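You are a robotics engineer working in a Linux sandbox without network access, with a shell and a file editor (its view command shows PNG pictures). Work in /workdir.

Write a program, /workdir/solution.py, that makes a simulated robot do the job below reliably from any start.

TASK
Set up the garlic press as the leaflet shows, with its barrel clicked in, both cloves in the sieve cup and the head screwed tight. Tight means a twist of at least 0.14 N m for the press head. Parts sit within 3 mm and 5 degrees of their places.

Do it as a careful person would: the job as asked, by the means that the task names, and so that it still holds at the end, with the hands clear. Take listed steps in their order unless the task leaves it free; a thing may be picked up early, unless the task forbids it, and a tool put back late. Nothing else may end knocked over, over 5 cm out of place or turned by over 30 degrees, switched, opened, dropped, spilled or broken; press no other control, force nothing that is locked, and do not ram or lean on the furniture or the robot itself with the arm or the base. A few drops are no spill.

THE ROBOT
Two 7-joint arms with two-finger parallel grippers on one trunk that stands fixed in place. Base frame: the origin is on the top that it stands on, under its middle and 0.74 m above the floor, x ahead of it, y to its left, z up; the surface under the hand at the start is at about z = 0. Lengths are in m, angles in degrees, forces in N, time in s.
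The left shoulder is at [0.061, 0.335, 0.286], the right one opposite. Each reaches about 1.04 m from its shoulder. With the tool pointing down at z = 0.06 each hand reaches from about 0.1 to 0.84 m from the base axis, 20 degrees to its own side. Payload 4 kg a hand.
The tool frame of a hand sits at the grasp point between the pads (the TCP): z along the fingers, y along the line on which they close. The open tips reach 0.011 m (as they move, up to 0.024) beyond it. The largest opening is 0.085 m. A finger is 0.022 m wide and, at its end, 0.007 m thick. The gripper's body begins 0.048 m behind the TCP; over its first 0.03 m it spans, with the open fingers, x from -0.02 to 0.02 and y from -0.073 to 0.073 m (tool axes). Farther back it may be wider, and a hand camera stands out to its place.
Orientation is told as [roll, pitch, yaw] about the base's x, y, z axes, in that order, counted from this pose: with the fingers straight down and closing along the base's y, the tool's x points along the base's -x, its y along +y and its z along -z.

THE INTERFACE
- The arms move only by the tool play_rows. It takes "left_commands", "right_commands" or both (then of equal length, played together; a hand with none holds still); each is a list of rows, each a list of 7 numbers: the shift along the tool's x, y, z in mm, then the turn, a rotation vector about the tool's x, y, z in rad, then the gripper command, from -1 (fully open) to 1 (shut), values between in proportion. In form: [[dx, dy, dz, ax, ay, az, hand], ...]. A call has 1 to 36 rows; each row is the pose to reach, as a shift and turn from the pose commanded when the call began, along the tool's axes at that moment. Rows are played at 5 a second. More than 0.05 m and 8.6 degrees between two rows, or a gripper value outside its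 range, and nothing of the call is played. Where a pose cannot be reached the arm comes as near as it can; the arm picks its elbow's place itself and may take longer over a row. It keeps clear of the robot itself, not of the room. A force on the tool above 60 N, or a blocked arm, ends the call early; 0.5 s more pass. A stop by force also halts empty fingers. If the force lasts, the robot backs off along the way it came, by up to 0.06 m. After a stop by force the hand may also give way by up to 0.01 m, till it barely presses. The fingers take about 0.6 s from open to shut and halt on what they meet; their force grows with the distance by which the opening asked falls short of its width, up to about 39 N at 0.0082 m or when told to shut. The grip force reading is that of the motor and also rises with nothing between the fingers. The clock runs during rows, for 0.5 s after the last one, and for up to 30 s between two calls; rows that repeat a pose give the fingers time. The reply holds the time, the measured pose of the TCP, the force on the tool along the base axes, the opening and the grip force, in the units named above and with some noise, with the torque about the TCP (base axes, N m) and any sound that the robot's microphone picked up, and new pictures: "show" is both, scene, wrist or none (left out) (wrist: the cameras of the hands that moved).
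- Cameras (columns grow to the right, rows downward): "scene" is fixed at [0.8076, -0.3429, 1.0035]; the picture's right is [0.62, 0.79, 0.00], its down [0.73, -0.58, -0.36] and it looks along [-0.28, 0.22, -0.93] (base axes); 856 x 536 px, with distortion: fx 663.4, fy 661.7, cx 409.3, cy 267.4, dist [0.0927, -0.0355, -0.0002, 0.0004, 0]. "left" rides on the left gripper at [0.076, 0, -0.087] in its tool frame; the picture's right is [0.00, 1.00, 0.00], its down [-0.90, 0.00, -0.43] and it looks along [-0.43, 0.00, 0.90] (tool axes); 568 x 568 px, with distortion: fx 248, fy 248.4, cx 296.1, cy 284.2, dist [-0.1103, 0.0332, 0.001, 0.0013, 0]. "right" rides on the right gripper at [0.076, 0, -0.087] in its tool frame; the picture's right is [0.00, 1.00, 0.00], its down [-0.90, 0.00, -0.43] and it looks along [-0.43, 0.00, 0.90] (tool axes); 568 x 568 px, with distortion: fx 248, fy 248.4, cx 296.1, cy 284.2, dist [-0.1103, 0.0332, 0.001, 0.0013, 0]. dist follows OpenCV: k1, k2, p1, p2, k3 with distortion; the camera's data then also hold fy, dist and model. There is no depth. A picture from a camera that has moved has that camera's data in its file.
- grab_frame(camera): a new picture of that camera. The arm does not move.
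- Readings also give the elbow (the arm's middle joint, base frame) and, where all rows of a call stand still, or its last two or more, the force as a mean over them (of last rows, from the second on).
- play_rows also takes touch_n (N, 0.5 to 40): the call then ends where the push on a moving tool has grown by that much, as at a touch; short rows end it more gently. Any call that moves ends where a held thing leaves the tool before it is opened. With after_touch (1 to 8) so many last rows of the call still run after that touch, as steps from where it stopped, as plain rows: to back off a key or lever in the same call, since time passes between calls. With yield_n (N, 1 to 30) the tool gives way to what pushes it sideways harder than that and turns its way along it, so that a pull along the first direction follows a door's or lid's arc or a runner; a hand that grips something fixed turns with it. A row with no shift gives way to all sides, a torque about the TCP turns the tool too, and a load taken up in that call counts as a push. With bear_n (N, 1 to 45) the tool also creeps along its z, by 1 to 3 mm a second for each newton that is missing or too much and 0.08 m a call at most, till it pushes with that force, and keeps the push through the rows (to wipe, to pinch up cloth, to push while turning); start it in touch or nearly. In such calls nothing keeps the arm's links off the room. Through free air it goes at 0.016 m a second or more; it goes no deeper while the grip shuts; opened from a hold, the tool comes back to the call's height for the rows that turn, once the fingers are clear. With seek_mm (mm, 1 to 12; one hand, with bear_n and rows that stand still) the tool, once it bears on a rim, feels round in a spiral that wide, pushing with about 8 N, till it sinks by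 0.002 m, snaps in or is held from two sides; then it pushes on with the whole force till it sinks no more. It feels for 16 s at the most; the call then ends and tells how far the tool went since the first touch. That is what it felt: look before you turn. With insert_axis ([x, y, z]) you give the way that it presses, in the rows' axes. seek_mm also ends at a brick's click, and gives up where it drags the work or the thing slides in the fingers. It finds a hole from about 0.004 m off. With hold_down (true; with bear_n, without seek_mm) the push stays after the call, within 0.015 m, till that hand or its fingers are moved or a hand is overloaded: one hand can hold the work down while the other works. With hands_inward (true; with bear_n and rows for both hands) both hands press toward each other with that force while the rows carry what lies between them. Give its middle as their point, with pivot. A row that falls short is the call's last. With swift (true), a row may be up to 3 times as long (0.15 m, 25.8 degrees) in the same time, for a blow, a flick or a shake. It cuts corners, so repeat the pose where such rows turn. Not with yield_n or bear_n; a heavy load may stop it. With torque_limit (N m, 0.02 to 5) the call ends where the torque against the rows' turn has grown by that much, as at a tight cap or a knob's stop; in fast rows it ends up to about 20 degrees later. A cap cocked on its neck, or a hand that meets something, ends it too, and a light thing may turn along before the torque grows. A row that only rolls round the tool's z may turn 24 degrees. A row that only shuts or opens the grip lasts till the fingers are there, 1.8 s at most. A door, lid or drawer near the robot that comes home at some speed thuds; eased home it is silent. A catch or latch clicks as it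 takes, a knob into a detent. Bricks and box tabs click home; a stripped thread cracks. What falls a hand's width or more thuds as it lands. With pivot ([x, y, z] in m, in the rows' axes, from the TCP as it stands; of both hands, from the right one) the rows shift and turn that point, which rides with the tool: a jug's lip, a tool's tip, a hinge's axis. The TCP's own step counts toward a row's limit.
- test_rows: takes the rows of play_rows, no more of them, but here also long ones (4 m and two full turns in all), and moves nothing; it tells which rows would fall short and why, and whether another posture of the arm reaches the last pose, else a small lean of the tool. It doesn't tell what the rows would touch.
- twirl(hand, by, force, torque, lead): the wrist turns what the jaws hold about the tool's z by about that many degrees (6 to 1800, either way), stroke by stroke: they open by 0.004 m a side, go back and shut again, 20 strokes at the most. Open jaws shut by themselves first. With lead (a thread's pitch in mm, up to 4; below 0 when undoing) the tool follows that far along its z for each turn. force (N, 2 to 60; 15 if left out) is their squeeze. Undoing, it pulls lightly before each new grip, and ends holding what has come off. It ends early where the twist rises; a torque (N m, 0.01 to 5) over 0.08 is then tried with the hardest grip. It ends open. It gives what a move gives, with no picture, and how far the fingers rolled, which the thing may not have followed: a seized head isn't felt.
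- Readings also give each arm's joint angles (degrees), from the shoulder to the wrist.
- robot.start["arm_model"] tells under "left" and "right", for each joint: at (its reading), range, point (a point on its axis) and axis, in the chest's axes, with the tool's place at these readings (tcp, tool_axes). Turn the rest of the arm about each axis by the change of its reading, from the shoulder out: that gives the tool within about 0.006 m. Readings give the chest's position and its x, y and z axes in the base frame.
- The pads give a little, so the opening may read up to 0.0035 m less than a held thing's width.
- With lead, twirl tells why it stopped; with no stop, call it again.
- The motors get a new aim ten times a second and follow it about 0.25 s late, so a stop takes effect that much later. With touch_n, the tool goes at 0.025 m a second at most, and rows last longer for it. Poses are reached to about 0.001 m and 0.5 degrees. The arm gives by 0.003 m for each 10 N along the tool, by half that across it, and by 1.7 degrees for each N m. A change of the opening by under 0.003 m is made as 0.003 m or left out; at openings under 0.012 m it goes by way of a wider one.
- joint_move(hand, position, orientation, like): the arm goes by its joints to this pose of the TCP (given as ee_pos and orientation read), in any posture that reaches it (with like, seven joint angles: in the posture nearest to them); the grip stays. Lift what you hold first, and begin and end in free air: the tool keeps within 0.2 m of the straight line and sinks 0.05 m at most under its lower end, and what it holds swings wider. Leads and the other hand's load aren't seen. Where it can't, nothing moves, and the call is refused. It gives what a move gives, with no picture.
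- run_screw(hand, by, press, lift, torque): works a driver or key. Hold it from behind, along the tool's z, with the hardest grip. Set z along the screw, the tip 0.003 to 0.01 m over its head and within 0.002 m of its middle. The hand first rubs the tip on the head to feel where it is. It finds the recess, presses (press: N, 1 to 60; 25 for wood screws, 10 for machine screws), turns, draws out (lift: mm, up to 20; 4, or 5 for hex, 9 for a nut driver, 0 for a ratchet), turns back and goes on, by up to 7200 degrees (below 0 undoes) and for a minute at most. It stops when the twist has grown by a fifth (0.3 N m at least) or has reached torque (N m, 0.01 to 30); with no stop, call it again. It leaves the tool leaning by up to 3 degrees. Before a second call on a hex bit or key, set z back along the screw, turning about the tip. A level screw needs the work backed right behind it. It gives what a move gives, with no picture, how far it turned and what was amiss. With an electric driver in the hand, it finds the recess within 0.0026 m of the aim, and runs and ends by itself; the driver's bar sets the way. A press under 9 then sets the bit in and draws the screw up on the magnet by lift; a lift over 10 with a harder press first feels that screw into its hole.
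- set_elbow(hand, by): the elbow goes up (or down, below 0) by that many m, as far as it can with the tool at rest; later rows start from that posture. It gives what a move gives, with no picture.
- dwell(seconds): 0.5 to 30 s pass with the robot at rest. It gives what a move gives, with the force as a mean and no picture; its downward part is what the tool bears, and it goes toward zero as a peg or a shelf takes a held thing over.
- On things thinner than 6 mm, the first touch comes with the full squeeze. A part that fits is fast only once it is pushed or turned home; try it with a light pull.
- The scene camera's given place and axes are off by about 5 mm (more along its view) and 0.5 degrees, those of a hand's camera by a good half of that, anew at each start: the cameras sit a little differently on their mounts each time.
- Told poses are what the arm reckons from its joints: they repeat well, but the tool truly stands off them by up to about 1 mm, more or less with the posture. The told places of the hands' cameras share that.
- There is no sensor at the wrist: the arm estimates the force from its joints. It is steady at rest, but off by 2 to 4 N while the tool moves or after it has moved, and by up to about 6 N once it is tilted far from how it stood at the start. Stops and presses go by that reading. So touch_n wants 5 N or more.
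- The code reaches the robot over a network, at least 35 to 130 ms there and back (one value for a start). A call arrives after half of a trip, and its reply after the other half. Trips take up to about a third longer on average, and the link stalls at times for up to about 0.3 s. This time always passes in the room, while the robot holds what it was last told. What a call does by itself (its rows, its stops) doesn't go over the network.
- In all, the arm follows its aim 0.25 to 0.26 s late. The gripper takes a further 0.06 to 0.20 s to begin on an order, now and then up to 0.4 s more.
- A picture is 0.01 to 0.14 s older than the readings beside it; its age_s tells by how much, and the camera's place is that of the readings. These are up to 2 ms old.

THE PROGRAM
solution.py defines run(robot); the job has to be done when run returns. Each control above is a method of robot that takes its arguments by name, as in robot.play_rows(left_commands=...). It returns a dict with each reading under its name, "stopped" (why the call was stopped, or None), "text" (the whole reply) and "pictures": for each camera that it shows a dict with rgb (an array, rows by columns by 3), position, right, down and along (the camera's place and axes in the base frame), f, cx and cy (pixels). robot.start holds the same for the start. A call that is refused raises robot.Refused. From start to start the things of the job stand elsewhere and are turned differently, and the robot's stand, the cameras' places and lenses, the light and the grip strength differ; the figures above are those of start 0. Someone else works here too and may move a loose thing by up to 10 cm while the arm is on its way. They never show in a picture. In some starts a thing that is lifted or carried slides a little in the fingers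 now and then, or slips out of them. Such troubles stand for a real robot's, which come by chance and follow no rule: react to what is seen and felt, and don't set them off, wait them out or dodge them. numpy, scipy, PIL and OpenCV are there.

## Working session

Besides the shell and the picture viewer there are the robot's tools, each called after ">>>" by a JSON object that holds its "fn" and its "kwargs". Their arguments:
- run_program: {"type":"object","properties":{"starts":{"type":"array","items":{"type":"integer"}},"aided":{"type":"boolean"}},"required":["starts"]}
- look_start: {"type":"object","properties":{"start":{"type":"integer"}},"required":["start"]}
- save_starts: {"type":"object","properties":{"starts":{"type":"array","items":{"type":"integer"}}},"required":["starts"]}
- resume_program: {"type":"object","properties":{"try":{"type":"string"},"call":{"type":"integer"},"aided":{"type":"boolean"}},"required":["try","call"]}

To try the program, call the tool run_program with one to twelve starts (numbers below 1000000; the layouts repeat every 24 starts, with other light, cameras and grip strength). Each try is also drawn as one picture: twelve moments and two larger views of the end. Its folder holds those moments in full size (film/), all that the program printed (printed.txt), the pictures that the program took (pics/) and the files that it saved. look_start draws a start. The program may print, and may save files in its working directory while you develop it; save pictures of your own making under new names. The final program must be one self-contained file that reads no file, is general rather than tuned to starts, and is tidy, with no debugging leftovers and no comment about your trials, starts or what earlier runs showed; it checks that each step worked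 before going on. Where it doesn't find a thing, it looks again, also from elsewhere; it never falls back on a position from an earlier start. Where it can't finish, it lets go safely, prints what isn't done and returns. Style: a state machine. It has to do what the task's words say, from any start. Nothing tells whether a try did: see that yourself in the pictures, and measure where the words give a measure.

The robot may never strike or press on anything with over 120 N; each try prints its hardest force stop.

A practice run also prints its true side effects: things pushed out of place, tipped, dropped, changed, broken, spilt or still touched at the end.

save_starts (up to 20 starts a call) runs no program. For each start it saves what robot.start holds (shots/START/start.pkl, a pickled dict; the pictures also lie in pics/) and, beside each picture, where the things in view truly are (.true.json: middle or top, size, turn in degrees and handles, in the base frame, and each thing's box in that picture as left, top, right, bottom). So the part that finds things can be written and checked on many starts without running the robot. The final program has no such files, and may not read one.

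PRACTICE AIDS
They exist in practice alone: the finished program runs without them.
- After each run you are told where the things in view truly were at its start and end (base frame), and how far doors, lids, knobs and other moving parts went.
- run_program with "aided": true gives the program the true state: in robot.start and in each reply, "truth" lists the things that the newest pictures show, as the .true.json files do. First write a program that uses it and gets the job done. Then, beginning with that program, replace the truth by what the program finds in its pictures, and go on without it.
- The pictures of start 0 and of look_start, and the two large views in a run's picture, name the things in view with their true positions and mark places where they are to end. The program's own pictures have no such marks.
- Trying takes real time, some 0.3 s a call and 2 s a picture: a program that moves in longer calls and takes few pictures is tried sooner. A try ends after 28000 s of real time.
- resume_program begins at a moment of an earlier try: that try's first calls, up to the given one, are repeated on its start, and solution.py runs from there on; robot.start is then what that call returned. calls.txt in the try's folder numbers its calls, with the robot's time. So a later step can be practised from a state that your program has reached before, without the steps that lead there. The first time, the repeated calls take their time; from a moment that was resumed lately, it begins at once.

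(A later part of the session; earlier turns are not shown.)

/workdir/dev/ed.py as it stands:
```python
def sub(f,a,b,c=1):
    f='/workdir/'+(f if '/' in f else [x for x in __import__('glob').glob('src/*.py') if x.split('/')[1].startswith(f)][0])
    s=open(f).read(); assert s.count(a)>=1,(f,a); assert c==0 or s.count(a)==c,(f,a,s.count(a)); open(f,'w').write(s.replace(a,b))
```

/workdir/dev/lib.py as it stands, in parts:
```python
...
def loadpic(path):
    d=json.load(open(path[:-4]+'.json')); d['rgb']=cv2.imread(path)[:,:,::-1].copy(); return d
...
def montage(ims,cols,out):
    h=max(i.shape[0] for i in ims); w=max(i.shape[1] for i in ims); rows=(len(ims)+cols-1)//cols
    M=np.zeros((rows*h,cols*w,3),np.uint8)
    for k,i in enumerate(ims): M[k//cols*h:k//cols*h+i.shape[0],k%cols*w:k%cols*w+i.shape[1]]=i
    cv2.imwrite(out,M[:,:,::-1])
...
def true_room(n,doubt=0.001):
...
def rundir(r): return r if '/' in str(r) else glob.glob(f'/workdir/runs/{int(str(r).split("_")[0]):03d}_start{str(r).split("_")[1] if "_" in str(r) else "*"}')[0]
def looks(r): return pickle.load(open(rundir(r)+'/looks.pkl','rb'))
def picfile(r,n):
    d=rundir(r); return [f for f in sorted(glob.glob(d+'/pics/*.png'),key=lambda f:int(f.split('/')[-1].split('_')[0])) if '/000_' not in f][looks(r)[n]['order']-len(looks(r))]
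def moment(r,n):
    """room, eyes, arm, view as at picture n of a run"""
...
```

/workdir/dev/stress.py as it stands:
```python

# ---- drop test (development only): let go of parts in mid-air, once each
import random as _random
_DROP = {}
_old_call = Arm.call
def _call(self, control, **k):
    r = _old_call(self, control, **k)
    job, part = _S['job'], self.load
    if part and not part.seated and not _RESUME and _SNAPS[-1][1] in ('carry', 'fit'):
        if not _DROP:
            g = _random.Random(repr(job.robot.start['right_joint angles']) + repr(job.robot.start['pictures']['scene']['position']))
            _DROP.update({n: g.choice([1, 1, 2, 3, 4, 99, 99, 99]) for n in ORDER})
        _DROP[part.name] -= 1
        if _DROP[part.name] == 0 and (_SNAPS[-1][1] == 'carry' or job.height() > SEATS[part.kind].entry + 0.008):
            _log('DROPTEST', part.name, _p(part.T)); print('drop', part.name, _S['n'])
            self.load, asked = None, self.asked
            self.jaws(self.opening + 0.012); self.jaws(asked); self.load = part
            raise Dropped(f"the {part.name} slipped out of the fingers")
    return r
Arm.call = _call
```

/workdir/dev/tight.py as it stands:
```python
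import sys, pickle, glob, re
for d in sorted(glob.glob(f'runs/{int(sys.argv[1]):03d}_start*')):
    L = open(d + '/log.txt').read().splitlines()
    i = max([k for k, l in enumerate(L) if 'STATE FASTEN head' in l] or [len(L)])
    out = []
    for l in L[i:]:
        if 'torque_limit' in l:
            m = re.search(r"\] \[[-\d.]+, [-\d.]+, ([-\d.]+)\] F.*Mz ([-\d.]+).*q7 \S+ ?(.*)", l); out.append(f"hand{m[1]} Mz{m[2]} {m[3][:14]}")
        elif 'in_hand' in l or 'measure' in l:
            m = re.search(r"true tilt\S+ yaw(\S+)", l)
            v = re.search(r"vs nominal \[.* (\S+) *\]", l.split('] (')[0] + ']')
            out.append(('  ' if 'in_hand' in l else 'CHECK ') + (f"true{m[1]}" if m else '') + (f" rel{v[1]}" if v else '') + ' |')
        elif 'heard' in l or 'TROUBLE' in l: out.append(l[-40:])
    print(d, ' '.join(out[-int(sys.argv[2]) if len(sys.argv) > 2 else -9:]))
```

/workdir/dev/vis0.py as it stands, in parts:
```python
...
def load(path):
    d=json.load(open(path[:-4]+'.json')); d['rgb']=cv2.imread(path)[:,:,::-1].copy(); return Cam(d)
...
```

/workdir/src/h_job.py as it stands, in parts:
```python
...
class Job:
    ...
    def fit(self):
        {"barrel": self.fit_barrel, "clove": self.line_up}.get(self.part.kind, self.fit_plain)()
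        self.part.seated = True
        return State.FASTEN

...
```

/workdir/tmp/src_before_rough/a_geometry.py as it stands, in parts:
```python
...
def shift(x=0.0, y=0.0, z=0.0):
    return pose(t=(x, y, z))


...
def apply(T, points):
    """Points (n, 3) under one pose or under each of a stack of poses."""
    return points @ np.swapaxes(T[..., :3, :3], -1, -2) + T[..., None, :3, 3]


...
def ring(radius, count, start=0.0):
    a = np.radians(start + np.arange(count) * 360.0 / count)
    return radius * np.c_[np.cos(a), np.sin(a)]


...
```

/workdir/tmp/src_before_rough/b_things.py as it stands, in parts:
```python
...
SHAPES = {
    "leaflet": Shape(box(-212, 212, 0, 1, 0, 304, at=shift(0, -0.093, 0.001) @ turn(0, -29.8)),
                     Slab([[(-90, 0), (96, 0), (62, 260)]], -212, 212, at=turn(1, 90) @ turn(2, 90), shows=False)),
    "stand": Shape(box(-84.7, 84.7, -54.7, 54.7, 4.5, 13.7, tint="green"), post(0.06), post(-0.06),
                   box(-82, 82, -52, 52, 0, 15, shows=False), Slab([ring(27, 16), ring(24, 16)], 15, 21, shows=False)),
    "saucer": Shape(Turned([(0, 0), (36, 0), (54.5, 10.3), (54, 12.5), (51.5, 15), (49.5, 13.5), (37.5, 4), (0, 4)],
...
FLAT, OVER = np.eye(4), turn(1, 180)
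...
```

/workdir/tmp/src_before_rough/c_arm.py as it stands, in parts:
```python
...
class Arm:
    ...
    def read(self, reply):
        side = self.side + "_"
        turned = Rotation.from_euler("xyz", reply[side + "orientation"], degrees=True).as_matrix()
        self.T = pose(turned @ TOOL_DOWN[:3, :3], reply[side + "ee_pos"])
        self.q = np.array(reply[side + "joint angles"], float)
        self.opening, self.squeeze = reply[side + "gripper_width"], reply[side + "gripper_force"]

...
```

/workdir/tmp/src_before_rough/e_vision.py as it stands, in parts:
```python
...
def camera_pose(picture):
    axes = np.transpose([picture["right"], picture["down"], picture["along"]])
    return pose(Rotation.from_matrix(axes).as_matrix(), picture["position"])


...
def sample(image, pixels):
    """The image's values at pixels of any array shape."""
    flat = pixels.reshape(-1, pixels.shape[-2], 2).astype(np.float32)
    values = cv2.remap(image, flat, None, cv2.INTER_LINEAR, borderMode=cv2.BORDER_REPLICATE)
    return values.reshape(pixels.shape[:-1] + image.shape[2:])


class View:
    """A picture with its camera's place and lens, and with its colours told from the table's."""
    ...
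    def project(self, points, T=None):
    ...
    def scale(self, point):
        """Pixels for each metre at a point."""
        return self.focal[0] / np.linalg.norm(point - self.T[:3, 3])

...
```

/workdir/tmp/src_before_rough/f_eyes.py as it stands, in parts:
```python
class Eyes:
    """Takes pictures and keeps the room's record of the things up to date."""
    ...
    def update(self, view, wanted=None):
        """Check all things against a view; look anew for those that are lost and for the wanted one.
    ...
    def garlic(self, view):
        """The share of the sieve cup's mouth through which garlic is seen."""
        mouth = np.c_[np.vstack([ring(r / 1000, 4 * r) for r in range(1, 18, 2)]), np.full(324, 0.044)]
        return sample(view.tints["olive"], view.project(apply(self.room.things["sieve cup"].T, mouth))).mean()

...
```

```bash
cd /workdir; ls runs/050_start127 | head; ls runs/050_start127/pics | wc -l; sed -n 1,400p runs/050_start127/calls.txt | cut -c1-150 | sed -n 120,215p; cat dev/pics.py
```

```text
calls.txt
film
film.png
pics
printed.txt
solution.py
196
120 232.7 s play_rows
121 233.7 s play_rows
122 233.8 s grab_frame
123 236.0 s play_rows
124 236.2 s grab_frame
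125 237.9 s play_rows
126 239.8 s play_rows
127 241.3 s play_rows
128 242.5 s play_rows
129 243.9 s play_rows
130 246.6 s joint_move
131 247.7 s joint_move
132 247.8 s grab_frame
133 249.9 s play_rows
134 250.0 s grab_frame
135 252.0 s play_rows
136 253.4 s play_rows
137 255.0 s play_rows
138 256.8 s play_rows
139 258.3 s joint_move
140 258.4 s grab_frame
141 261.3 s joint_move
142 261.4 s grab_frame
143 268.7 s joint_move
144 270.5 s play_rows
145 271.6 s play_rows
146 271.7 s grab_frame
147 273.8 s play_rows
148 273.9 s grab_frame
149 275.6 s play_rows
150 277.6 s play_rows
151 279.0 s play_rows
152 280.2 s play_rows
153 281.6 s play_rows
154 283.8 s joint_move
155 284.8 s joint_move
156 284.9 s grab_frame
157 286.9 s play_rows
158 287.0 s grab_frame
159 289.0 s play_rows
160 290.5 s play_rows
161 291.9 s play_rows
162 293.7 s play_rows
163 295.1 s joint_move
164 295.3 s grab_frame
165 301.6 s joint_move
166 301.8 s grab_frame
167 309.1 s joint_move
168 309.2 s grab_frame
169 311.1 s play_rows
170 313.3 s joint_move
171 313.4 s grab_frame
172 326.2 s joint_move
173 326.3 s grab_frame
174 338.6 s play_rows
175 340.4 s joint_move
176 340.6 s grab_frame
177 354.0 s joint_move
178 354.1 s grab_frame
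179 363.0 s joint_move
180 365.7 s joint_move
181 365.8 s grab_frame
182 368.8 s joint_move
183 368.9 s grab_frame
184 378.0 s joint_move
185 378.1 s grab_frame
186 384.3 s joint_move
187 384.4 s grab_frame
188 393.6 s joint_move
189 393.7 s grab_frame
190 398.2 s joint_move
191 398.4 s grab_frame
192 401.3 s joint_move
193 403.3 s joint_move
194 403.4 s grab_frame
195 408.7 s joint_move
196 410.9 s joint_move
197 411.1 s grab_frame
198 415.9 s joint_move
199 418.2 s joint_move
200 430.5 s joint_move
201 430.6 s grab_frame
202 439.9 s joint_move
203 449.1 s joint_move
204 450.4 s joint_move
205 450.5 s grab_frame
206 454.3 s joint_move
207 456.8 s joint_move
208 461.0 s joint_move
209 461.1 s grab_frame
210 467.0 s joint_move
211 469.5 s joint_move
212 475.2 s joint_move
213 479.8 s joint_move
214 479.9 s grab_frame
215 487.6 s joint_move
import sys, glob, cv2, numpy as np
# pics.py RUN_START n n n ... -> tmp/m.png : the program's pictures by log number (centre crop with :c)
from lib import *
ims = []
for a in sys.argv[2:]:
    room, eyes, arm, v = moment(sys.argv[1], int(a.split(':')[0]))
    im = v.rgb.astype(np.uint8)
    if arm: im = im[20:400, 100:480]
    ims.append(cv2.resize(im, (330, 330)))
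montage(ims, 4, '/workdir/tmp/m.png')
```

View /workdir/runs/050_start127/film.png

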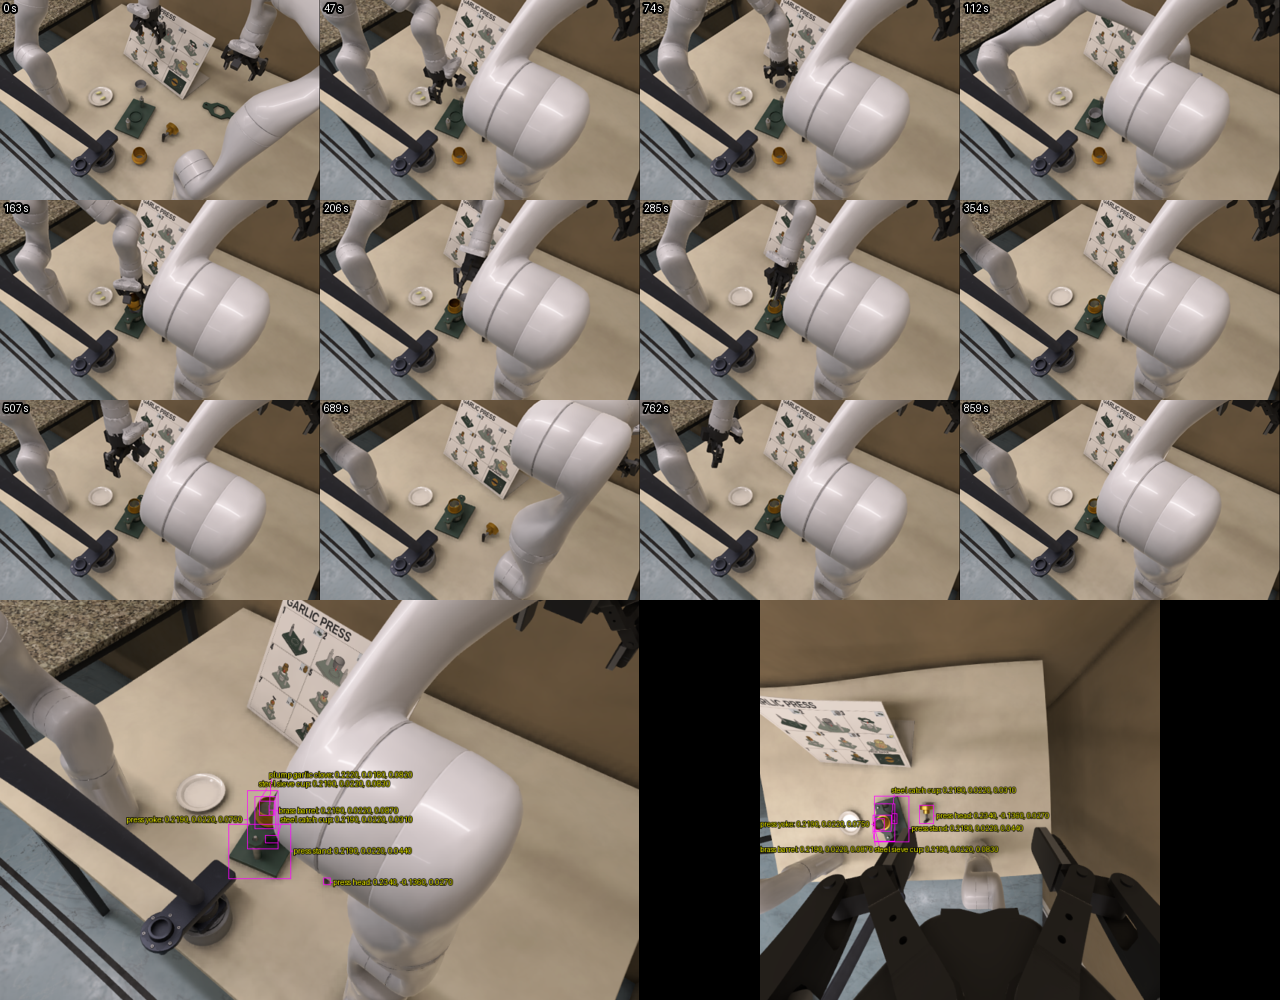

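```bash
cd /workdir; ls runs/050_start127/pics | grep png | tr '\n' ' ' | cut -c1-1500; grep -n grab_frame runs/050_start127/calls.txt | awk '{print NR": "$1}' | sed -n 30,52p | tr '\n' ' '; cat dev/lib.py | head -80
```

```text
000_left.png 000_right.png 000_scene.png 003_scene.png 007_scene.png 010_left.png 014_left.png 018_left.png 021_left.png 024_left.png 029_left.png 031_left.png 040_left.png 043_left.png 051_left.png 054_left.png 059_left.png 061_left.png 070_left.png 073_left.png 081_left.png 083_left.png 088_left.png 090_left.png 098_left.png 101_left.png 114_left.png 116_left.png 121_left.png 123_left.png 131_left.png 133_left.png 141_left.png 143_left.png 148_left.png 150_left.png 159_left.png 161_left.png 168_left.png 170_left.png 175_left.png 177_left.png 186_left.png 188_left.png 194_left.png 197_left.png 199_left.png 202_left.png 205_left.png 208_left.png 211_scene.png 214_left.png 216_left.png 219_left.png 221_left.png 223_left.png 226_left.png 229_left.png 232_left.png 237_right.png 241_left.png 246_left.png 252_right.png 254_right.png 260_left.png 262_left.png 265_left.png 268_left.png 271_left.png 273_scene.png 276_left.png 278_left.png 281_left.png 283_left.png 285_left.png 287_left.png 290_left.png 292_left.png 297_right.png 301_left.png 306_left.png 311_right.png 319_left.png 322_left.png 324_scene.png 327_left.png 329_left.png 331_left.png 333_left.png 336_left.png 338_left.png 341_left.png 343_left.png 347_right.png 352_left.png 355_left.png 360_right.png 363_right.png 
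30: 116:116 31: 118:118 32: 122:122 33: 124:124 34: 132:132 35: 134:134 36: 140:140 37: 142:142 38: 146:146 39: 148:148 40: 156:156 41: 158:158 42: 164:164 43: 166:166 44: 168:168 45: 171:171 46: 173:173 47: 176:176 48: 178:178 49: 181:181 50: 183:183 51: 185:185 52: 187:187 # offline access to the sources
import glob,json,pickle,sys,time
for _f in sorted(glob.glob('/workdir/src/*.py')):
    exec(compile(open(_f).read(),_f,'exec'),globals())
np.set_printoptions(precision=4,suppress=True,linewidth=200)
def start(n): return pickle.load(open(f'/workdir/shots/{n}/start.pkl','rb'))
def loadpic(path):
    d=json.load(open(path[:-4]+'.json')); d['rgb']=cv2.imread(path)[:,:,::-1].copy(); return d
NAMES={'press stand':'stand','steel catch cup':'catch cup','press yoke':'yoke','steel sieve cup':'sieve cup','brass barrel':'barrel','press head':'head','leaflet':'leaflet','white saucer':'saucer','plump garlic clove':'clove'}
def truth(n):
    out={}
    for cam in ('left','right','scene'):
        k=0
        for t in json.load(open(f'/workdir/shots/{n}/pics/000_{cam}.true.json'))['things']:
            name=NAMES.get(t['name'])
            if name=='leaflet' and abs(t['centre'][2]-0.133)>0.01: continue
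            if name=='clove':
                if any(np.allclose(t['centre'],o['centre']) for o in out.values()): continue
                name='second clove' if 'first clove' in out else 'first clove'
            if name: out[name]=t
    return out
def true_pose(name,t):
    c=np.array(t['centre']); R=turn(2,t['yaw'])
    if name=='head': R=R@turn(1,90)
    if 'clove' in name: R=R@turn(2,90)
    sh=SHAPES['clove' if 'clove' in name else name]
    return shift(*c)@R@shift(*-sh.middle)
class FakeRobot:
    class Refused(Exception): pass
    def __init__(s,st): s.start=st
def montage(ims,cols,out):
    h=max(i.shape[0] for i in ims); w=max(i.shape[1] for i in ims); rows=(len(ims)+cols-1)//cols
    M=np.zeros((rows*h,cols*w,3),np.uint8)
    for k,i in enumerate(ims): M[k//cols*h:k//cols*h+i.shape[0],k%cols*w:k%cols*w+i.shape[1]]=i
    cv2.imwrite(out,M[:,:,::-1])
def classmap(v):
    col={'green':(0,255,0),'brass':(255,128,0),'pale':(0,128,255),'garlic':(255,255,0)}
    im=sum(v.tints[k][...,None]*np.array(c) for k,c in col.items())+v.table[...,None]*70
    fr=cv2.resize(v.free.astype(np.uint8),tuple(v.size),interpolation=0)
    im=np.clip(im,0,255)*(0.35+0.65*fr[...,None])
    return im.astype(np.uint8)
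def wrist_view(path,opening=85,extra=()):
    p=loadpic(path); side='left' if 'left' in path else 'right'
    st=start(0); a=Arm(FakeRobot(st),side,None)
    T=camera_pose(p); tool=T@inv(a.mount)
    v=View(p,T,[(hand_shape(opening),tool,0.002)]+list(extra)); v.tool=tool
    return v
def overlay(im,v,shape,T,col=(255,0,0),k=1):
    P,D,_,_=outline(v,[(shape,FLAT)],T)
    for u in v.project(apply(T,P)): cv2.circle(im,tuple(np.round((u*k+(k-1)/2)*16).astype(int)),8 if k==1 else 14,col,-1,cv2.LINE_AA,4)
def robot_screens(st,cam):
    rb=FakeRobot(st); arms=[Arm(rb,s,None) for s in('left','right')]
    screens=[(MAST,np.eye(4),0.01)]
    for a in arms:
        b=a.chain.balls(*a.chain.forward(a.q[None])[:2])[0]; b=np.vstack([b[0]*[1,1,0.2],b]); B=np.r_[0.055,BALLS]
        if a.side==cam: screens+=[(Balls(b[:LINKS],B[:LINKS]),np.eye(4),0.005),(hand_shape(85),a.T,0.002)]
        else: screens.append((Balls(b,B),np.eye(4),0.005))
    return screens
def true_room(n,doubt=0.001):
    st=start(n); rb=FakeRobot(st); arms=[Arm(rb,s,None) for s in('left','right')]; room=Room(arms)
    tr={}
    for m in (n%24,n%24+24):
        if m<40: tr.update(truth(m))
    for k,t in tr.items():
        T=true_pose(k,t)
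        if 'clove' in k: T[2,3]=0.0112
        else: T[2,3]-=apply(T,room.things[k].shape.points)[:,2].min()
        room.put(room.things[k],T,0.01 if k=='leaflet' else doubt)
    return room
def set_q(arm,q): arm.q=np.array(q,float); arm.T=arm.chain.forward(arm.q[None])[0][0]

def rundir(r): return r if '/' in str(r) else glob.glob(f'/workdir/runs/{int(str(r).split("_")[0]):03d}_start{str(r).split("_")[1] if "_" in str(r) else "*"}')[0]
def looks(r): return pickle.load(open(rundir(r)+'/looks.pkl','rb'))
def picfile(r,n):
    d=rundir(r); return [f for f in sorted(glob.glob(d+'/pics/*.png'),key=lambda f:int(f.split('/')[-1].split('_')[0])) if '/000_' not in f][looks(r)[n]['order']-len(looks(r))]
def moment(r,n):
    """room, eyes, arm, view as at picture n of a run"""
    d=rundir(r); L=looks(r)[n]; st=pickle.load(open(d+'/calls.pkl','rb'))[0][2]
    rb=FakeRobot(st); arms=[Arm(rb,s,None) for s in('left','right')]; room=Room(arms)
    for k,t in L['things'].items(): room.things[k].__dict__.update(t)
```

```bash
cd /workdir; cat > dev/crop.py <<'EOF'
# crop.py RUN_START x y z half name name ... -> tmp/m.png: crops round a point
import sys
from lib import *
d=rundir(sys.argv[1]); P=np.array([float(a) for a in sys.argv[2:5]]); half=float(sys.argv[5]); ims=[]
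for a in sys.argv[6:]:
    f=glob.glob(f'{d}/pics/{int(a):03d}_*.png')[0]; p=loadpic(f); v=View(p,camera_pose(p),[])
    c=v.project(P[None])[0]; r=half*v.scale(P); k=150/r
    M=np.array([[k,0,150-k*c[0]],[0,k,150-k*c[1]]])
    im=cv2.warpAffine(p['rgb'],M,(300,300),flags=cv2.INTER_CUBIC); cv2.putText(im,a,(4,16),0,0.6,(255,255,255),2)
    ims.append(im); ims.append(cv2.warpAffine((np.dstack([v.tints['olive']]*3)*255).astype(np.uint8),M,(300,300)))
montage(ims,4,'/workdir/tmp/m.png')
EOF
dev/py dev/crop.py 50_127 0.219 0.022 0.09 0.04 143 168 170 194 197 199
```

```text
(no output)
```

View /workdir/tmp/m.png

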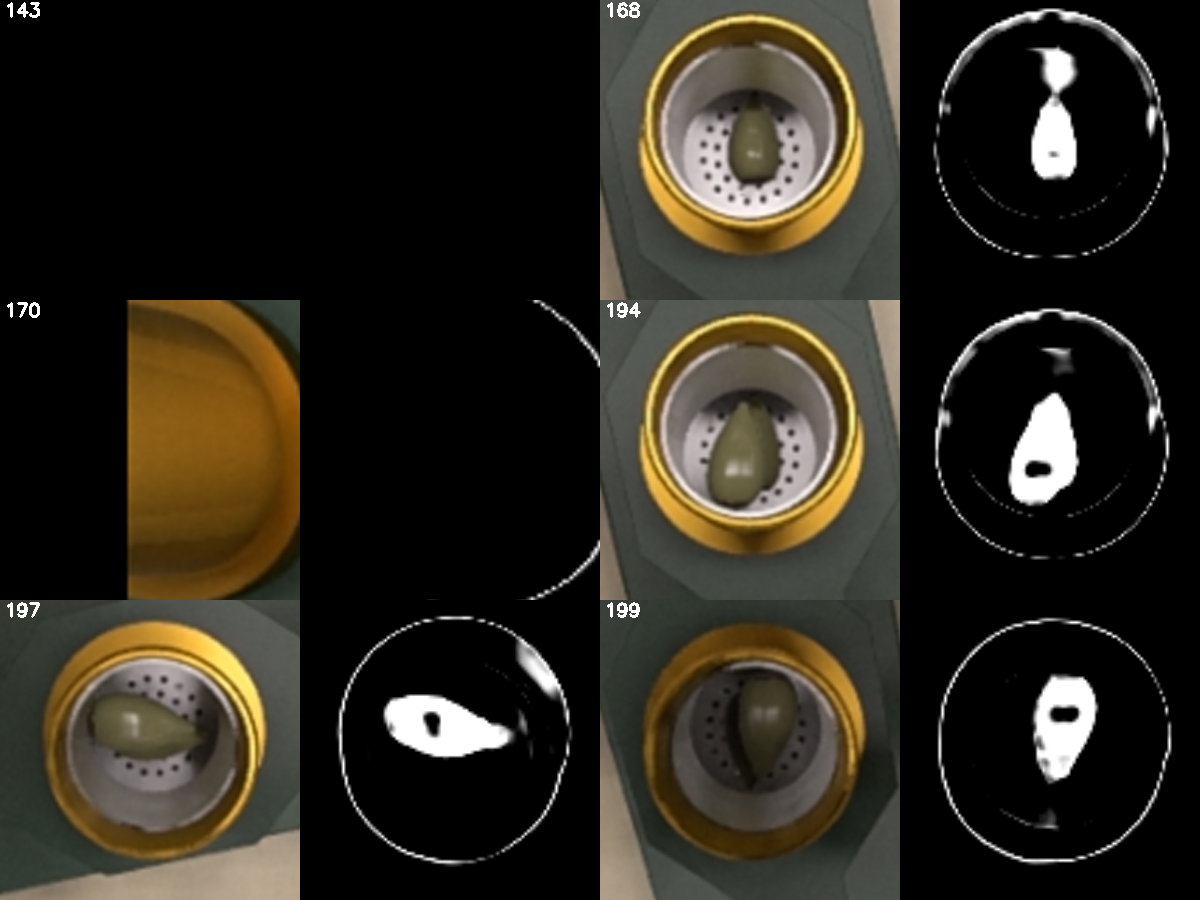

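```bash
cd /workdir; sed -n 80,120p dev/lib.py; cat dev/sum.sh; grep -n "looks\|LOOKS" dev/devtail.py; ls -d runs/*/ | wc -l; ls runs/*/looks.pkl | wc -l; cat runs/051_start130/calls.txt | awk '{print $1,$2,$4}' | tr '\n' ';' | sed 's/play_rows/p/g;s/grab_frame/G/g;s/joint_move/j/g' | cut -c1-3600
```

```text
    for k,t in L['things'].items(): room.things[k].__dict__.update(t)
    for a,x in zip(arms,L['arms']): a.__dict__.update(x); a.load=x['load'] and room.things[x['load']]
    arm={'left':arms[0],'right':arms[1]}.get(L['side'])
    v=View(loadpic(picfile(r,n)),L['T'],room.screens(arm)); v.error=L['error']; v.truth=L['truth']
    return room,Eyes(rb,room),arm,v
def showfit(v,parts,T,screens=(),size=400,margin=1.25):
    """zoomed crop; green = supported edge points, red = unsupported"""
    P,D,_,_=outline(v,parts,T,screens); u,nrm=v.across(apply(T,P),D@T[:3,:3].T)
    miss,clear=v.nearest_edges(u,nrm,1.5); sup=clear*ramp(np.abs(miss),1.6,0.8)
    c=(u.min(0)+u.max(0))/2; half=np.ptp(u,axis=0).max()/2*margin; k=size/2/half
    M=np.array([[k,0,size/2-k*c[0]],[0,k,size/2-k*c[1]]]); im=cv2.warpAffine(v.rgb.astype(np.uint8),M,(size,size),flags=cv2.INTER_CUBIC); raw=im.copy()
    for p,s_ in zip(u@M[:,:2].T+M[:,2],sup): cv2.circle(im,tuple(np.round(p*16).astype(int)),18,(int(255*(1-s_)),int(255*s_),0),-1,cv2.LINE_AA,4)
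    return raw,im
def job_at(r,n,state=None):
    d=rundir(r); st=pickle.load(open(d+'/calls.pkl','rb'))[0][2]
    snap=[x for x in pickle.load(open(d+'/snaps.pkl','rb')) if x[0]==n and (not state or x[1]==state)][0]
    job=Job(FakeRobot(st)); dd=pickle.loads(snap[2])
    def live(x):
        if isinstance(x, tuple) and x and isinstance(x[0], str):
            if x[0] == '@arm': return next(a for a in job.arms if a.side == x[1])
            if x[0] == '@thing': return job.things[x[1]]
            if x[0] == '@nt': return globals()[x[1]](*[live(v) for v in x[2]])
            if x[0] == '@counter': return Counter({live(k): v for k, v in x[1]})
        return [live(v) for v in x] if isinstance(x, list) else x
    for o, f in [(job, dd['job']), (job.planner, dd['planner']), *zip(job.arms, dd['arms']), *((job.things[k], f) for k, f in dd['things'].items())]:
        o.__dict__.update({k: live(v) for k, v in f.items()})
    return job
#!/bin/bash
# sum.sh RUN : garlic shares, sounds, last stroke
cd /workdir; for d in runs/$(printf %03d $1)_start*; do echo ${d##*start} $(grep -E "garlic [0-9]" $d/log.txt | awk '{print $NF}' | uniq | tr '\n' ' ') $(grep -oE "heard: [a-z ]+" $d/log.txt | sed 's/heard: //' | tr '\n' ' ') $(dev/py dev/tight.py $1 3 | grep ${d##*/} | cut -d' ' -f2- | tr -s ' '); done
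104:_LOOKS = {}
106:    _LOOKS[_S['n']] = dict(order=len(_LOOKS), side=arm.side if arm else 'scene', T=view.T.copy(), error=view.error, truth=_S['truth'],
122:        _pickle.dump(_CALLS, open('calls.pkl', 'wb')); _pickle.dump(_LOOKS, open('looks.pkl', 'wb')); _pickle.dump(_SNAPS, open('snaps.pkl', 'wb'))
111
82
1 1.4 p;2 2.8 p;3 2.9 G;4 7.2 j;5 10.5 j;6 10.6 G;7 22.1 j;8 22.1 G;9 33.5 j;10 33.6 G;11 39.9 j;12 40.0 G;13 43.1 j;14 44.4 j;15 44.5 G;16 53.9 j;17 54.2 G;18 60.2 j;19 61.5 p;20 62.5 p;21 62.6 G;22 64.8 p;23 64.8 G;24 66.2 p;25 68.2 p;26 69.7 p;27 71.1 p;28 73.3 j;29 73.4 G;30 76.6 p;31 76.7 G;32 78.5 p;33 80.1 p;34 81.8 p;35 83.2 p;36 84.6 p;37 86.2 j;38 86.3 G;39 89.0 j;40 89.1 G;41 97.1 j;42 98.7 p;43 99.7 p;44 99.8 G;45 101.9 p;46 102.0 G;47 103.5 p;48 105.4 p;49 107.0 p;50 108.4 p;51 109.5 j;52 111.9 j;53 112.0 G;54 114.0 p;55 114.1 G;56 116.1 p;57 118.5 p;58 120.1 p;59 121.5 p;60 123.1 p;61 124.7 j;62 124.8 G;63 127.8 j;64 127.9 G;65 132.6 j;66 134.2 p;67 135.2 p;68 135.3 G;69 137.4 p;70 137.5 G;71 140.0 p;72 143.2 j;73 143.3 G;74 146.5 j;75 148.1 p;76 149.1 p;77 149.3 G;78 151.4 p;79 151.4 G;80 153.0 p;81 154.9 p;82 156.5 p;83 157.9 p;84 160.5 j;85 165.0 j;86 165.1 G;87 167.7 p;88 167.8 G;89 170.2 p;90 172.2 p;91 174.6 p;92 177.0 p;93 179.4 p;94 180.3 p;95 182.1 p;96 183.9 p;97 186.5 p;98 188.1 p;99 189.4 p;100 191.0 p;101 193.5 j;102 193.6 G;103 197.2 j;104 197.2 G;105 201.2 j;106 202.8 p;107 203.8 p;108 203.9 G;109 205.7 p;110 205.8 G;111 207.2 p;112 209.1 p;113 210.6 p;114 212.0 p;115 216.1 j;116 216.2 G;117 218.6 p;118 218.6 G;119 221.2 p;120 223.6 p;121 224.9 p;122 226.6 p;123 228.1 p;124 229.8 j;125 229.9 G;126 236.9 j;127 237.0 G;128 243.2 j;129 245.1 p;130 246.0 p;131 246.1 G;132 248.3 p;133 248.6 G;134 250.3 p;135 252.2 p;136 253.7 p;137 254.8 p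;138 256.2 p;139 258.2 j;140 260.2 j;141 260.3 G;142 262.2 p;143 262.3 G;144 264.0 p;145 265.5 p;146 267.1 p;147 268.9 p;148 271.3 j;149 271.4 G;150 274.9 j;151 275.0 G;152 280.7 j;153 282.5 p;154 283.4 p;155 283.6 G;156 285.8 p;157 285.9 G;158 287.8 p;159 289.7 p;160 291.0 p;161 292.4 p;162 293.6 p;163 295.0 p;164 296.4 p;165 298.3 j;166 300.5 j;167 300.6 G;168 302.4 p;169 302.5 G;170 304.2 p;171 305.6 p;172 307.0 p;173 308.8 p;174 311.1 j;175 311.2 G;176 313.9 j;177 314.0 G;178 330.1 j;179 331.7 p;180 332.7 p;181 332.8 G;182 334.8 p;183 334.9 G;184 336.6 p;185 338.5 p;186 340.1 p;187 341.6 p;188 344.7 j;189 346.7 j;190 346.8 G;191 349.7 p;192 351.3 p;193 353.8 p;194 355.5 p;195 357.3 j;196 357.4 G;197 369.0 j;198 372.0 j;199 373.4 p;200 374.4 p;201 374.5 G;202 376.5 p;203 376.6 G;204 378.2 p;205 380.1 p;206 381.7 p;207 383.1 p;208 388.8 j;209 390.9 j;210 391.0 G;211 393.5 p;212 393.6 G;213 396.2 p;214 397.8 p;215 402.0 p;216 402.1 G;217 405.2 p;218 406.2 p;219 411.6 p;220 413.0 p;221 414.8 p;222 420.2 p;223 420.3 G;224 423.3 p;225 424.3 p;226 429.7 p;227 431.1 p;228 432.7 p;229 438.1 p;230 438.2 G;231 441.4 p;232 442.4 p;233 447.8 p;234 449.2 p;235 450.8 p;236 456.2 p;237 456.3 G;238 459.5 p;239 459.6 G;240 462.7 p;241 462.8 G;242 465.8 p;243 466.8 p;244 472.2 p;245 473.6 p;246 475.1 p;247 477.2 p;248 477.3 G;249 480.8 p;250 480.8 G;251 483.9 p;252 483.9 G;253 487.1 p;254 488.5 p;255 489.9 p;256 492.5 j;257 492.6 G;258 497.5 j;
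```

View /workdir/runs/051_start130/film.png

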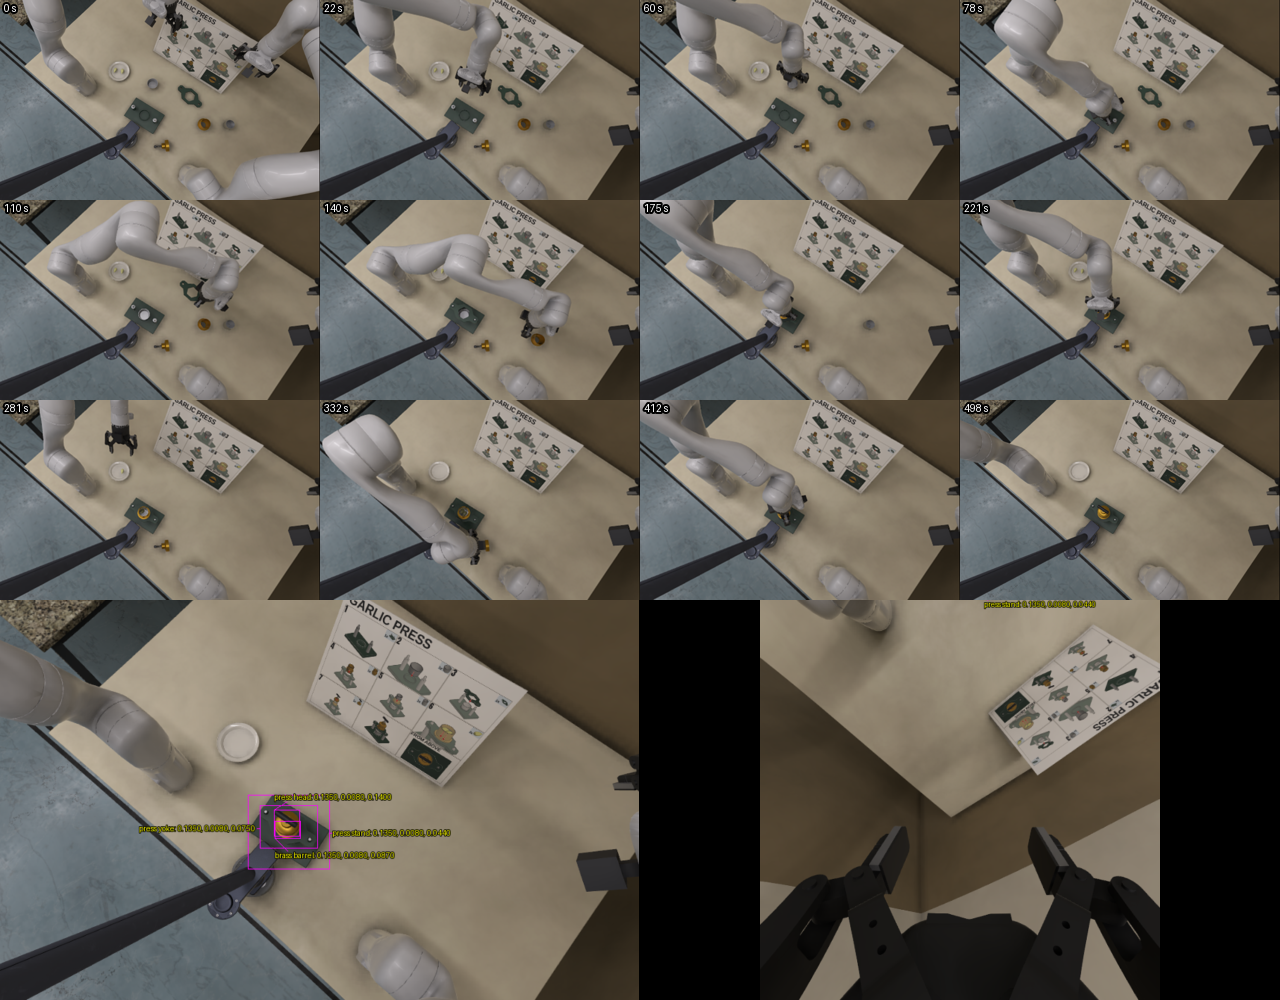

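```bash
cd /workdir; grep -h -B3 -A1 "garlic [0-9]" runs/048_start123/log.txt | cut -c1-140 | head -20; cat > dev/t_garlic.py <<'EOF'
# gather all clove-check views -> tmp/garlic.pkl : (run, n, count before, view crop data)
import re
from lib import *
out=[]
for d in sorted(glob.glob('/workdir/runs/0[34]*_start*')):
    if int(d.split('/')[-1][:3])<31: continue
    try: log=open(d+'/log.txt').read().splitlines(); L=looks(d)
    except Exception: continue
    done=set()
    for line in log:
        m=re.match(r'(\d+) garlic ([\d.]+)',line)
        if not m or m[1] in done: continue
        done.add(m[1]); n=int(m[1])
        try: room,eyes,arm,v=moment(d,n)
        except Exception as e: print(d,n,'skip',repr(e)[:50]); continue
        eyes.update(v)
        k=sum(t.seated for t in room.things.values() if t.kind=='clove')
        cup=room.things['sieve cup'].T
        out.append(dict(run=d.split('/')[-1],n=n,k=k,old=float(m[2]),cup=cup,pic=picfile(d,n),T=v.T,truth=v.truth))
pickle.dump(out,open('/workdir/tmp/garlic.pkl','wb')); print(len(out))
EOF
time dev/py dev/t_garlic.py 2>&1 | tail
```

```text
[148  257.5]     joint r 0  [521.8, -203.0, 176.1] [-0.2, 5.1, -150.3] F [-0.8, 3.8, -0.3] Mz 0.15 w 0.0852 0.0 q7 17.1 
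[149  257.5]    pic right
[149  257.5]       follow stand True m0.77 s1.00 M8.0 (559.7,-181.4,0.0) lean0.0 yaw-8.3 d1.1 
[149  257.5]       garlic 0.184
[149  257.5]       garlic 0.184
[149  257.5] STATE NEXT first clove
--
[172  295.2]     joint r 0  [529.7, -212.3, 175.8] [0.2, 4.9, -134.7] F [-1.1, 3.3, 0.7] Mz 0.09 w 0.0848 0.0 q7 34.7 
[173  295.2]    pic right
[173  295.2]       follow stand True m0.79 s1.00 M8.2 (560.2,-181.8,0.0) lean0.0 yaw-8.2 d1.1 
[173  295.2]       garlic 0.417
[173  295.2]       garlic 0.417
[173  295.2] STATE NEXT second clove
0
real	0m1.509s
user	0m1.259s
sys	0m0.113s
```

```bash
cd /workdir; sed -i "s/re.match(r'(\\\\d+) garlic/re.match(r'\\\\[ *(\\\\d+) .*garlic/" dev/t_garlic.py; grep -n "re.match" dev/t_garlic.py; time dev/py dev/t_garlic.py 2>&1 | tail
```

```text
11:        m=re.match(r'\[ *(\d+) .*garlic ([\d.]+)',line)
100
real	1m17.458s
user	1m26.806s
sys	0m1.197s
```

```bash
cd /workdir; cat > dev/t_garlic2.py <<'EOF'
from lib import *
G=pickle.load(open('/workdir/tmp/garlic.pkl','rb'))
d=rundir('50_127'); 
for n,k in ((168,1),(194,2),(197,2),(199,2)):
    f=glob.glob(f'{d}/pics/{n:03d}_*.png')[0]
    G.append(dict(run='050_start127',n=n,k=k,old=0,cup=shift(0.219,0.022,0.061),pic=f,T=camera_pose(loadpic(f)),truth=None,refit=True))
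ims=[]
for g in G:
    p=loadpic(g['pic']); v=View(p,g['T'],[])
    if g.get('refit'):
        f=fit([v],[(SHAPES['barrel'],FLAT)],shift(0.219,0.022,0.058),reach=8)[0]; g['cup']=shift(*f.T[:2,3],0.061)
    xs=np.arange(-24,24.1,0.5)/1000
    g['patch']={}
    for z in (0.009,0.044):
        P=np.stack(np.meshgrid(xs,xs,[z]),-1)[:,:,0]
        u=v.project(P+g['cup'][:3,3]); g['patch'][z]=(sample(v.tints['olive'],u),sample(v.rgb,u))
    g['eye']=v.T[:3,3]-g['cup'][:3,3]
    im=cv2.resize(g['patch'][0.009][1].astype(np.uint8),(110,110)); cv2.putText(im,f"{g['run'][9:]}.{g['k']}",(2,10),0,0.35,(255,255,255),1); ims.append(im)
pickle.dump(G,open('/workdir/tmp/garlic2.pkl','wb'))
montage(ims,12,'/workdir/tmp/m.png')
EOF
time dev/py dev/t_garlic2.py
```

```text
real	0m8.612s
user	0m8.487s
sys	0m0.307s
```

View /workdir/tmp/m.png

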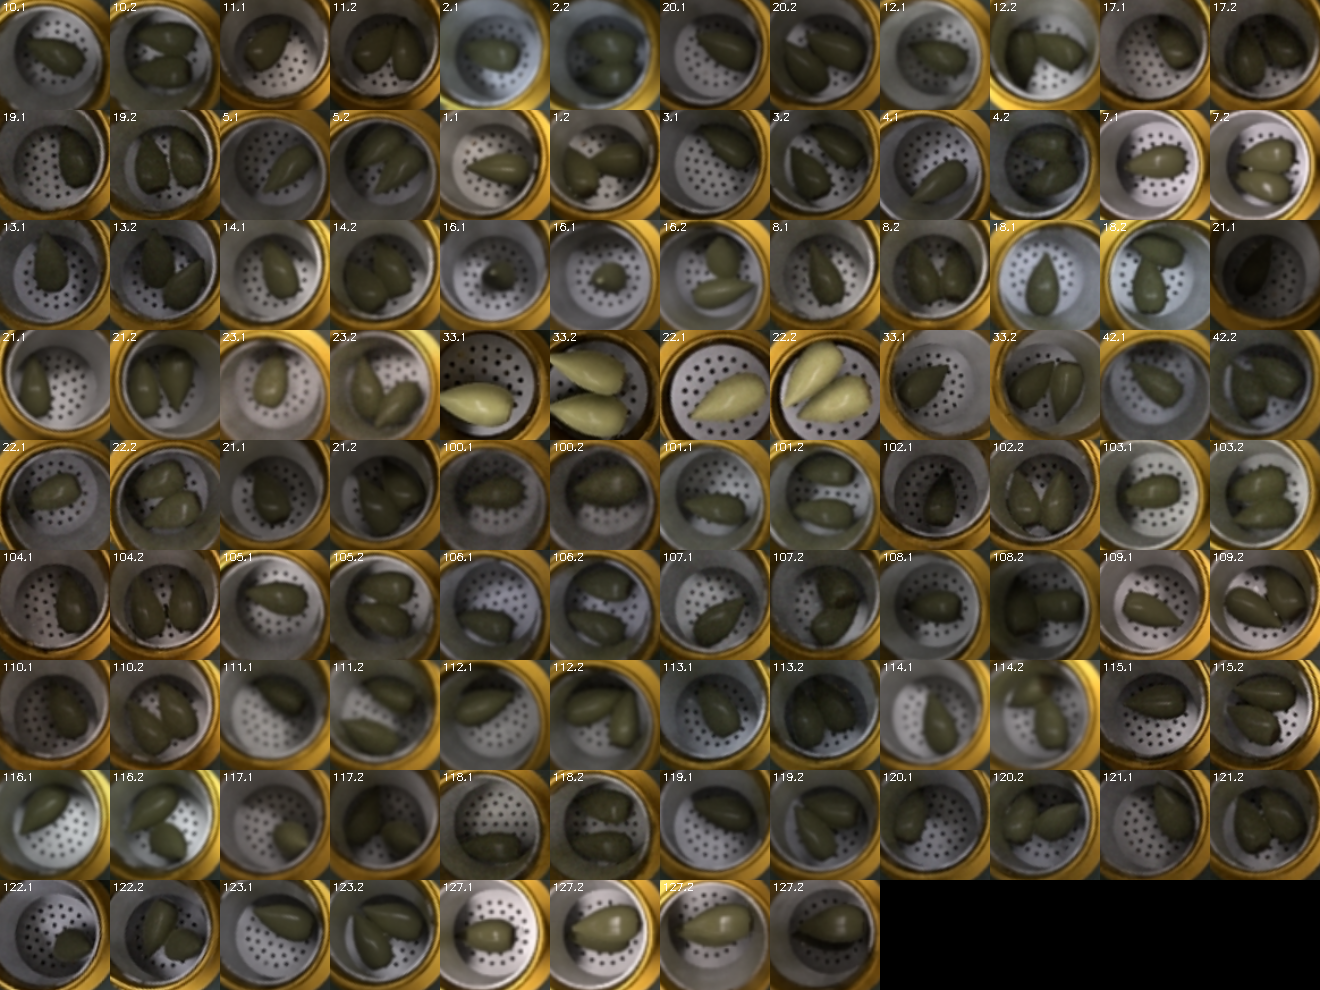

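```bash
cd /workdir; cat > dev/t_garlic3.py <<'EOF'
from lib import *
G=pickle.load(open('/workdir/tmp/garlic2.pkl','rb'))
xs=np.arange(-24,24.1,0.5); R=np.hypot(*np.meshgrid(xs,xs))
rows={}
for g in G:
    a=g['patch'][0.009][0]; b=g['patch'][0.044][0]
    g['m']=dict(mouth=b[R<17.5].mean(),floor17=a[R<17.5].mean(),floor15=a[R<15.5].mean())
    g['a']=a
    rows.setdefault(g['run'],[]).append(g)
res=[]
for r,gs in rows.items():
    one=[g for g in gs if g['k']==1]; two=[g for g in gs if g['k']==2]
    if not one or not two: continue
    o=one[-1]
    for t in two:
        fresh=np.maximum(0,t['a']-cv2.dilate(o['a'],np.ones((3,3))))[R<17.5].mean()
        res.append((r[4:],*[f"{o['m'][k]:.2f}>{t['m'][k]:.2f}({t['m'][k]-o['m'][k]:+.2f})" for k in o['m']],round(float(fresh),2), t['m']['floor17']-o['m']['floor17']))
for x in sorted(res,key=lambda x:x[-1])[:14]: print(*x[:-1])
for k in ('mouth','floor17','floor15'):
    for n in (1,2):
        v=np.sort([g['m'][k] for g in G if g['k']==n and 'runs/038' not in g['pic']]); print(k,n,v[:4].round(2),np.median(v).round(2),v[-4:].round(2))
EOF
dev/py dev/t_garlic3.py
```

```text
start127 0.21>0.23(+0.02) 0.24>0.36(+0.11) 0.31>0.41(+0.11) 0.18
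start100 0.17>0.24(+0.07) 0.25>0.36(+0.11) 0.31>0.44(+0.13) 0.14
start114 0.15>0.38(+0.23) 0.22>0.37(+0.15) 0.28>0.44(+0.16) 0.14
start127 0.21>0.29(+0.07) 0.24>0.41(+0.16) 0.31>0.48(+0.17) 0.21
start107 0.15>0.27(+0.12) 0.22>0.39(+0.17) 0.27>0.47(+0.21) 0.21
start127 0.21>0.29(+0.08) 0.24>0.43(+0.19) 0.31>0.53(+0.22) 0.18
start116 0.26>0.41(+0.15) 0.26>0.47(+0.20) 0.30>0.55(+0.25) 0.19
start1 0.16>0.37(+0.21) 0.24>0.46(+0.21) 0.31>0.51(+0.20) 0.24
start4 0.20>0.32(+0.13) 0.24>0.47(+0.24) 0.28>0.59(+0.31) 0.25
start3 0.20>0.37(+0.17) 0.25>0.49(+0.24) 0.25>0.56(+0.30) 0.24
start106 0.22>0.41(+0.18) 0.21>0.44(+0.24) 0.25>0.51(+0.26) 0.23
start18 0.17>0.35(+0.18) 0.22>0.46(+0.24) 0.26>0.52(+0.25) 0.25
start101 0.16>0.48(+0.31) 0.24>0.49(+0.24) 0.30>0.54(+0.23) 0.29
start13 0.17>0.36(+0.19) 0.25>0.50(+0.25) 0.31>0.57(+0.26) 0.24
mouth 1 [0.06 0.08 0.11 0.11] 0.17 [0.26 0.28 0.33 0.34]
mouth 2 [0.23 0.24 0.27 0.28] 0.38 [0.52 0.52 0.58 0.59]
floor17 1 [0.09 0.12 0.16 0.16] 0.24 [0.28 0.28 0.3  0.39]
floor17 2 [0.36 0.36 0.37 0.39] 0.5 [0.56 0.57 0.57 0.83]
floor15 1 [0.11 0.15 0.2  0.2 ] 0.3 [0.35 0.35 0.36 0.42]
floor15 2 [0.41 0.44 0.44 0.47] 0.61 [0.68 0.68 0.68 0.91]
```

```bash
cd /workdir; cat > /tmp/e.py <<'EOF'
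import sys; sys.path.insert(0,'dev')
from ed import sub
sub('f','''        """The share of the sieve cup's mouth through which garlic is seen."""
        mouth = np.c_[np.vstack([ring(r / 1000, 4 * r) for r in range(1, 18, 2)]), np.full(324, 0.044)]
        return sample(view.tints["olive"], view.project(apply(self.room.things["sieve cup"].T, mouth))).mean()
''','''        """The share of the sieve cup's floor that garlic covers. Its wall is left out: it mirrors the cloves."""
        floor = np.insert(np.vstack([ring(r / 1000, 4 * r) for r in range(1, 18, 2)]), 2, 0.009, 1)
        return sample(view.tints["olive"], view.project(apply(self.room.things["sieve cup"].T, floor))).mean()
''')
EOF
python /tmp/e.py; cat > dev/t_garlic4.py <<'EOF'
from lib import *
G=pickle.load(open('/workdir/tmp/garlic2.pkl','rb')); room=true_room(0); eyes=Eyes(None,room); rows={}
for g in G:
    room.things['sieve cup'].T=g['cup']; rows.setdefault(g['run'],[]).append((g['k'],eyes.garlic(View(loadpic(g['pic']),g['T'],[]))))
gains=[]
for r,v in rows.items():
    one=[s for k,s in v if k==1]; two=[s for k,s in v if k==2]
    if one and two: gains.append((round(float(max(two)-one[-1]),2),r,round(float(one[-1]),2)))
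print(sorted(gains)[:6]); print(sorted(x[2] for x in gains))
EOF
dev/py dev/t_garlic4.py; python dev/build.py
```

```text
[(0.1, '042_start100', 0.24), (0.15, '046_start114', 0.21), (0.16, '044_start107', 0.21), (0.17, '050_start127', 0.23), (0.19, '047_start116', 0.26), (0.22, '035_start1', 0.23)]
[0.11, 0.15, 0.15, 0.18, 0.18, 0.19, 0.2, 0.21, 0.21, 0.21, 0.21, 0.21, 0.21, 0.21, 0.22, 0.22, 0.22, 0.22, 0.22, 0.22, 0.22, 0.23, 0.23, 0.23, 0.23, 0.23, 0.23, 0.23, 0.23, 0.23, 0.23, 0.24, 0.24, 0.24, 0.24, 0.24, 0.24, 0.24, 0.25, 0.25, 0.25, 0.26, 0.26, 0.26, 0.27, 0.27, 0.27, 0.29, 0.36, 0.38]
2294 lines
```

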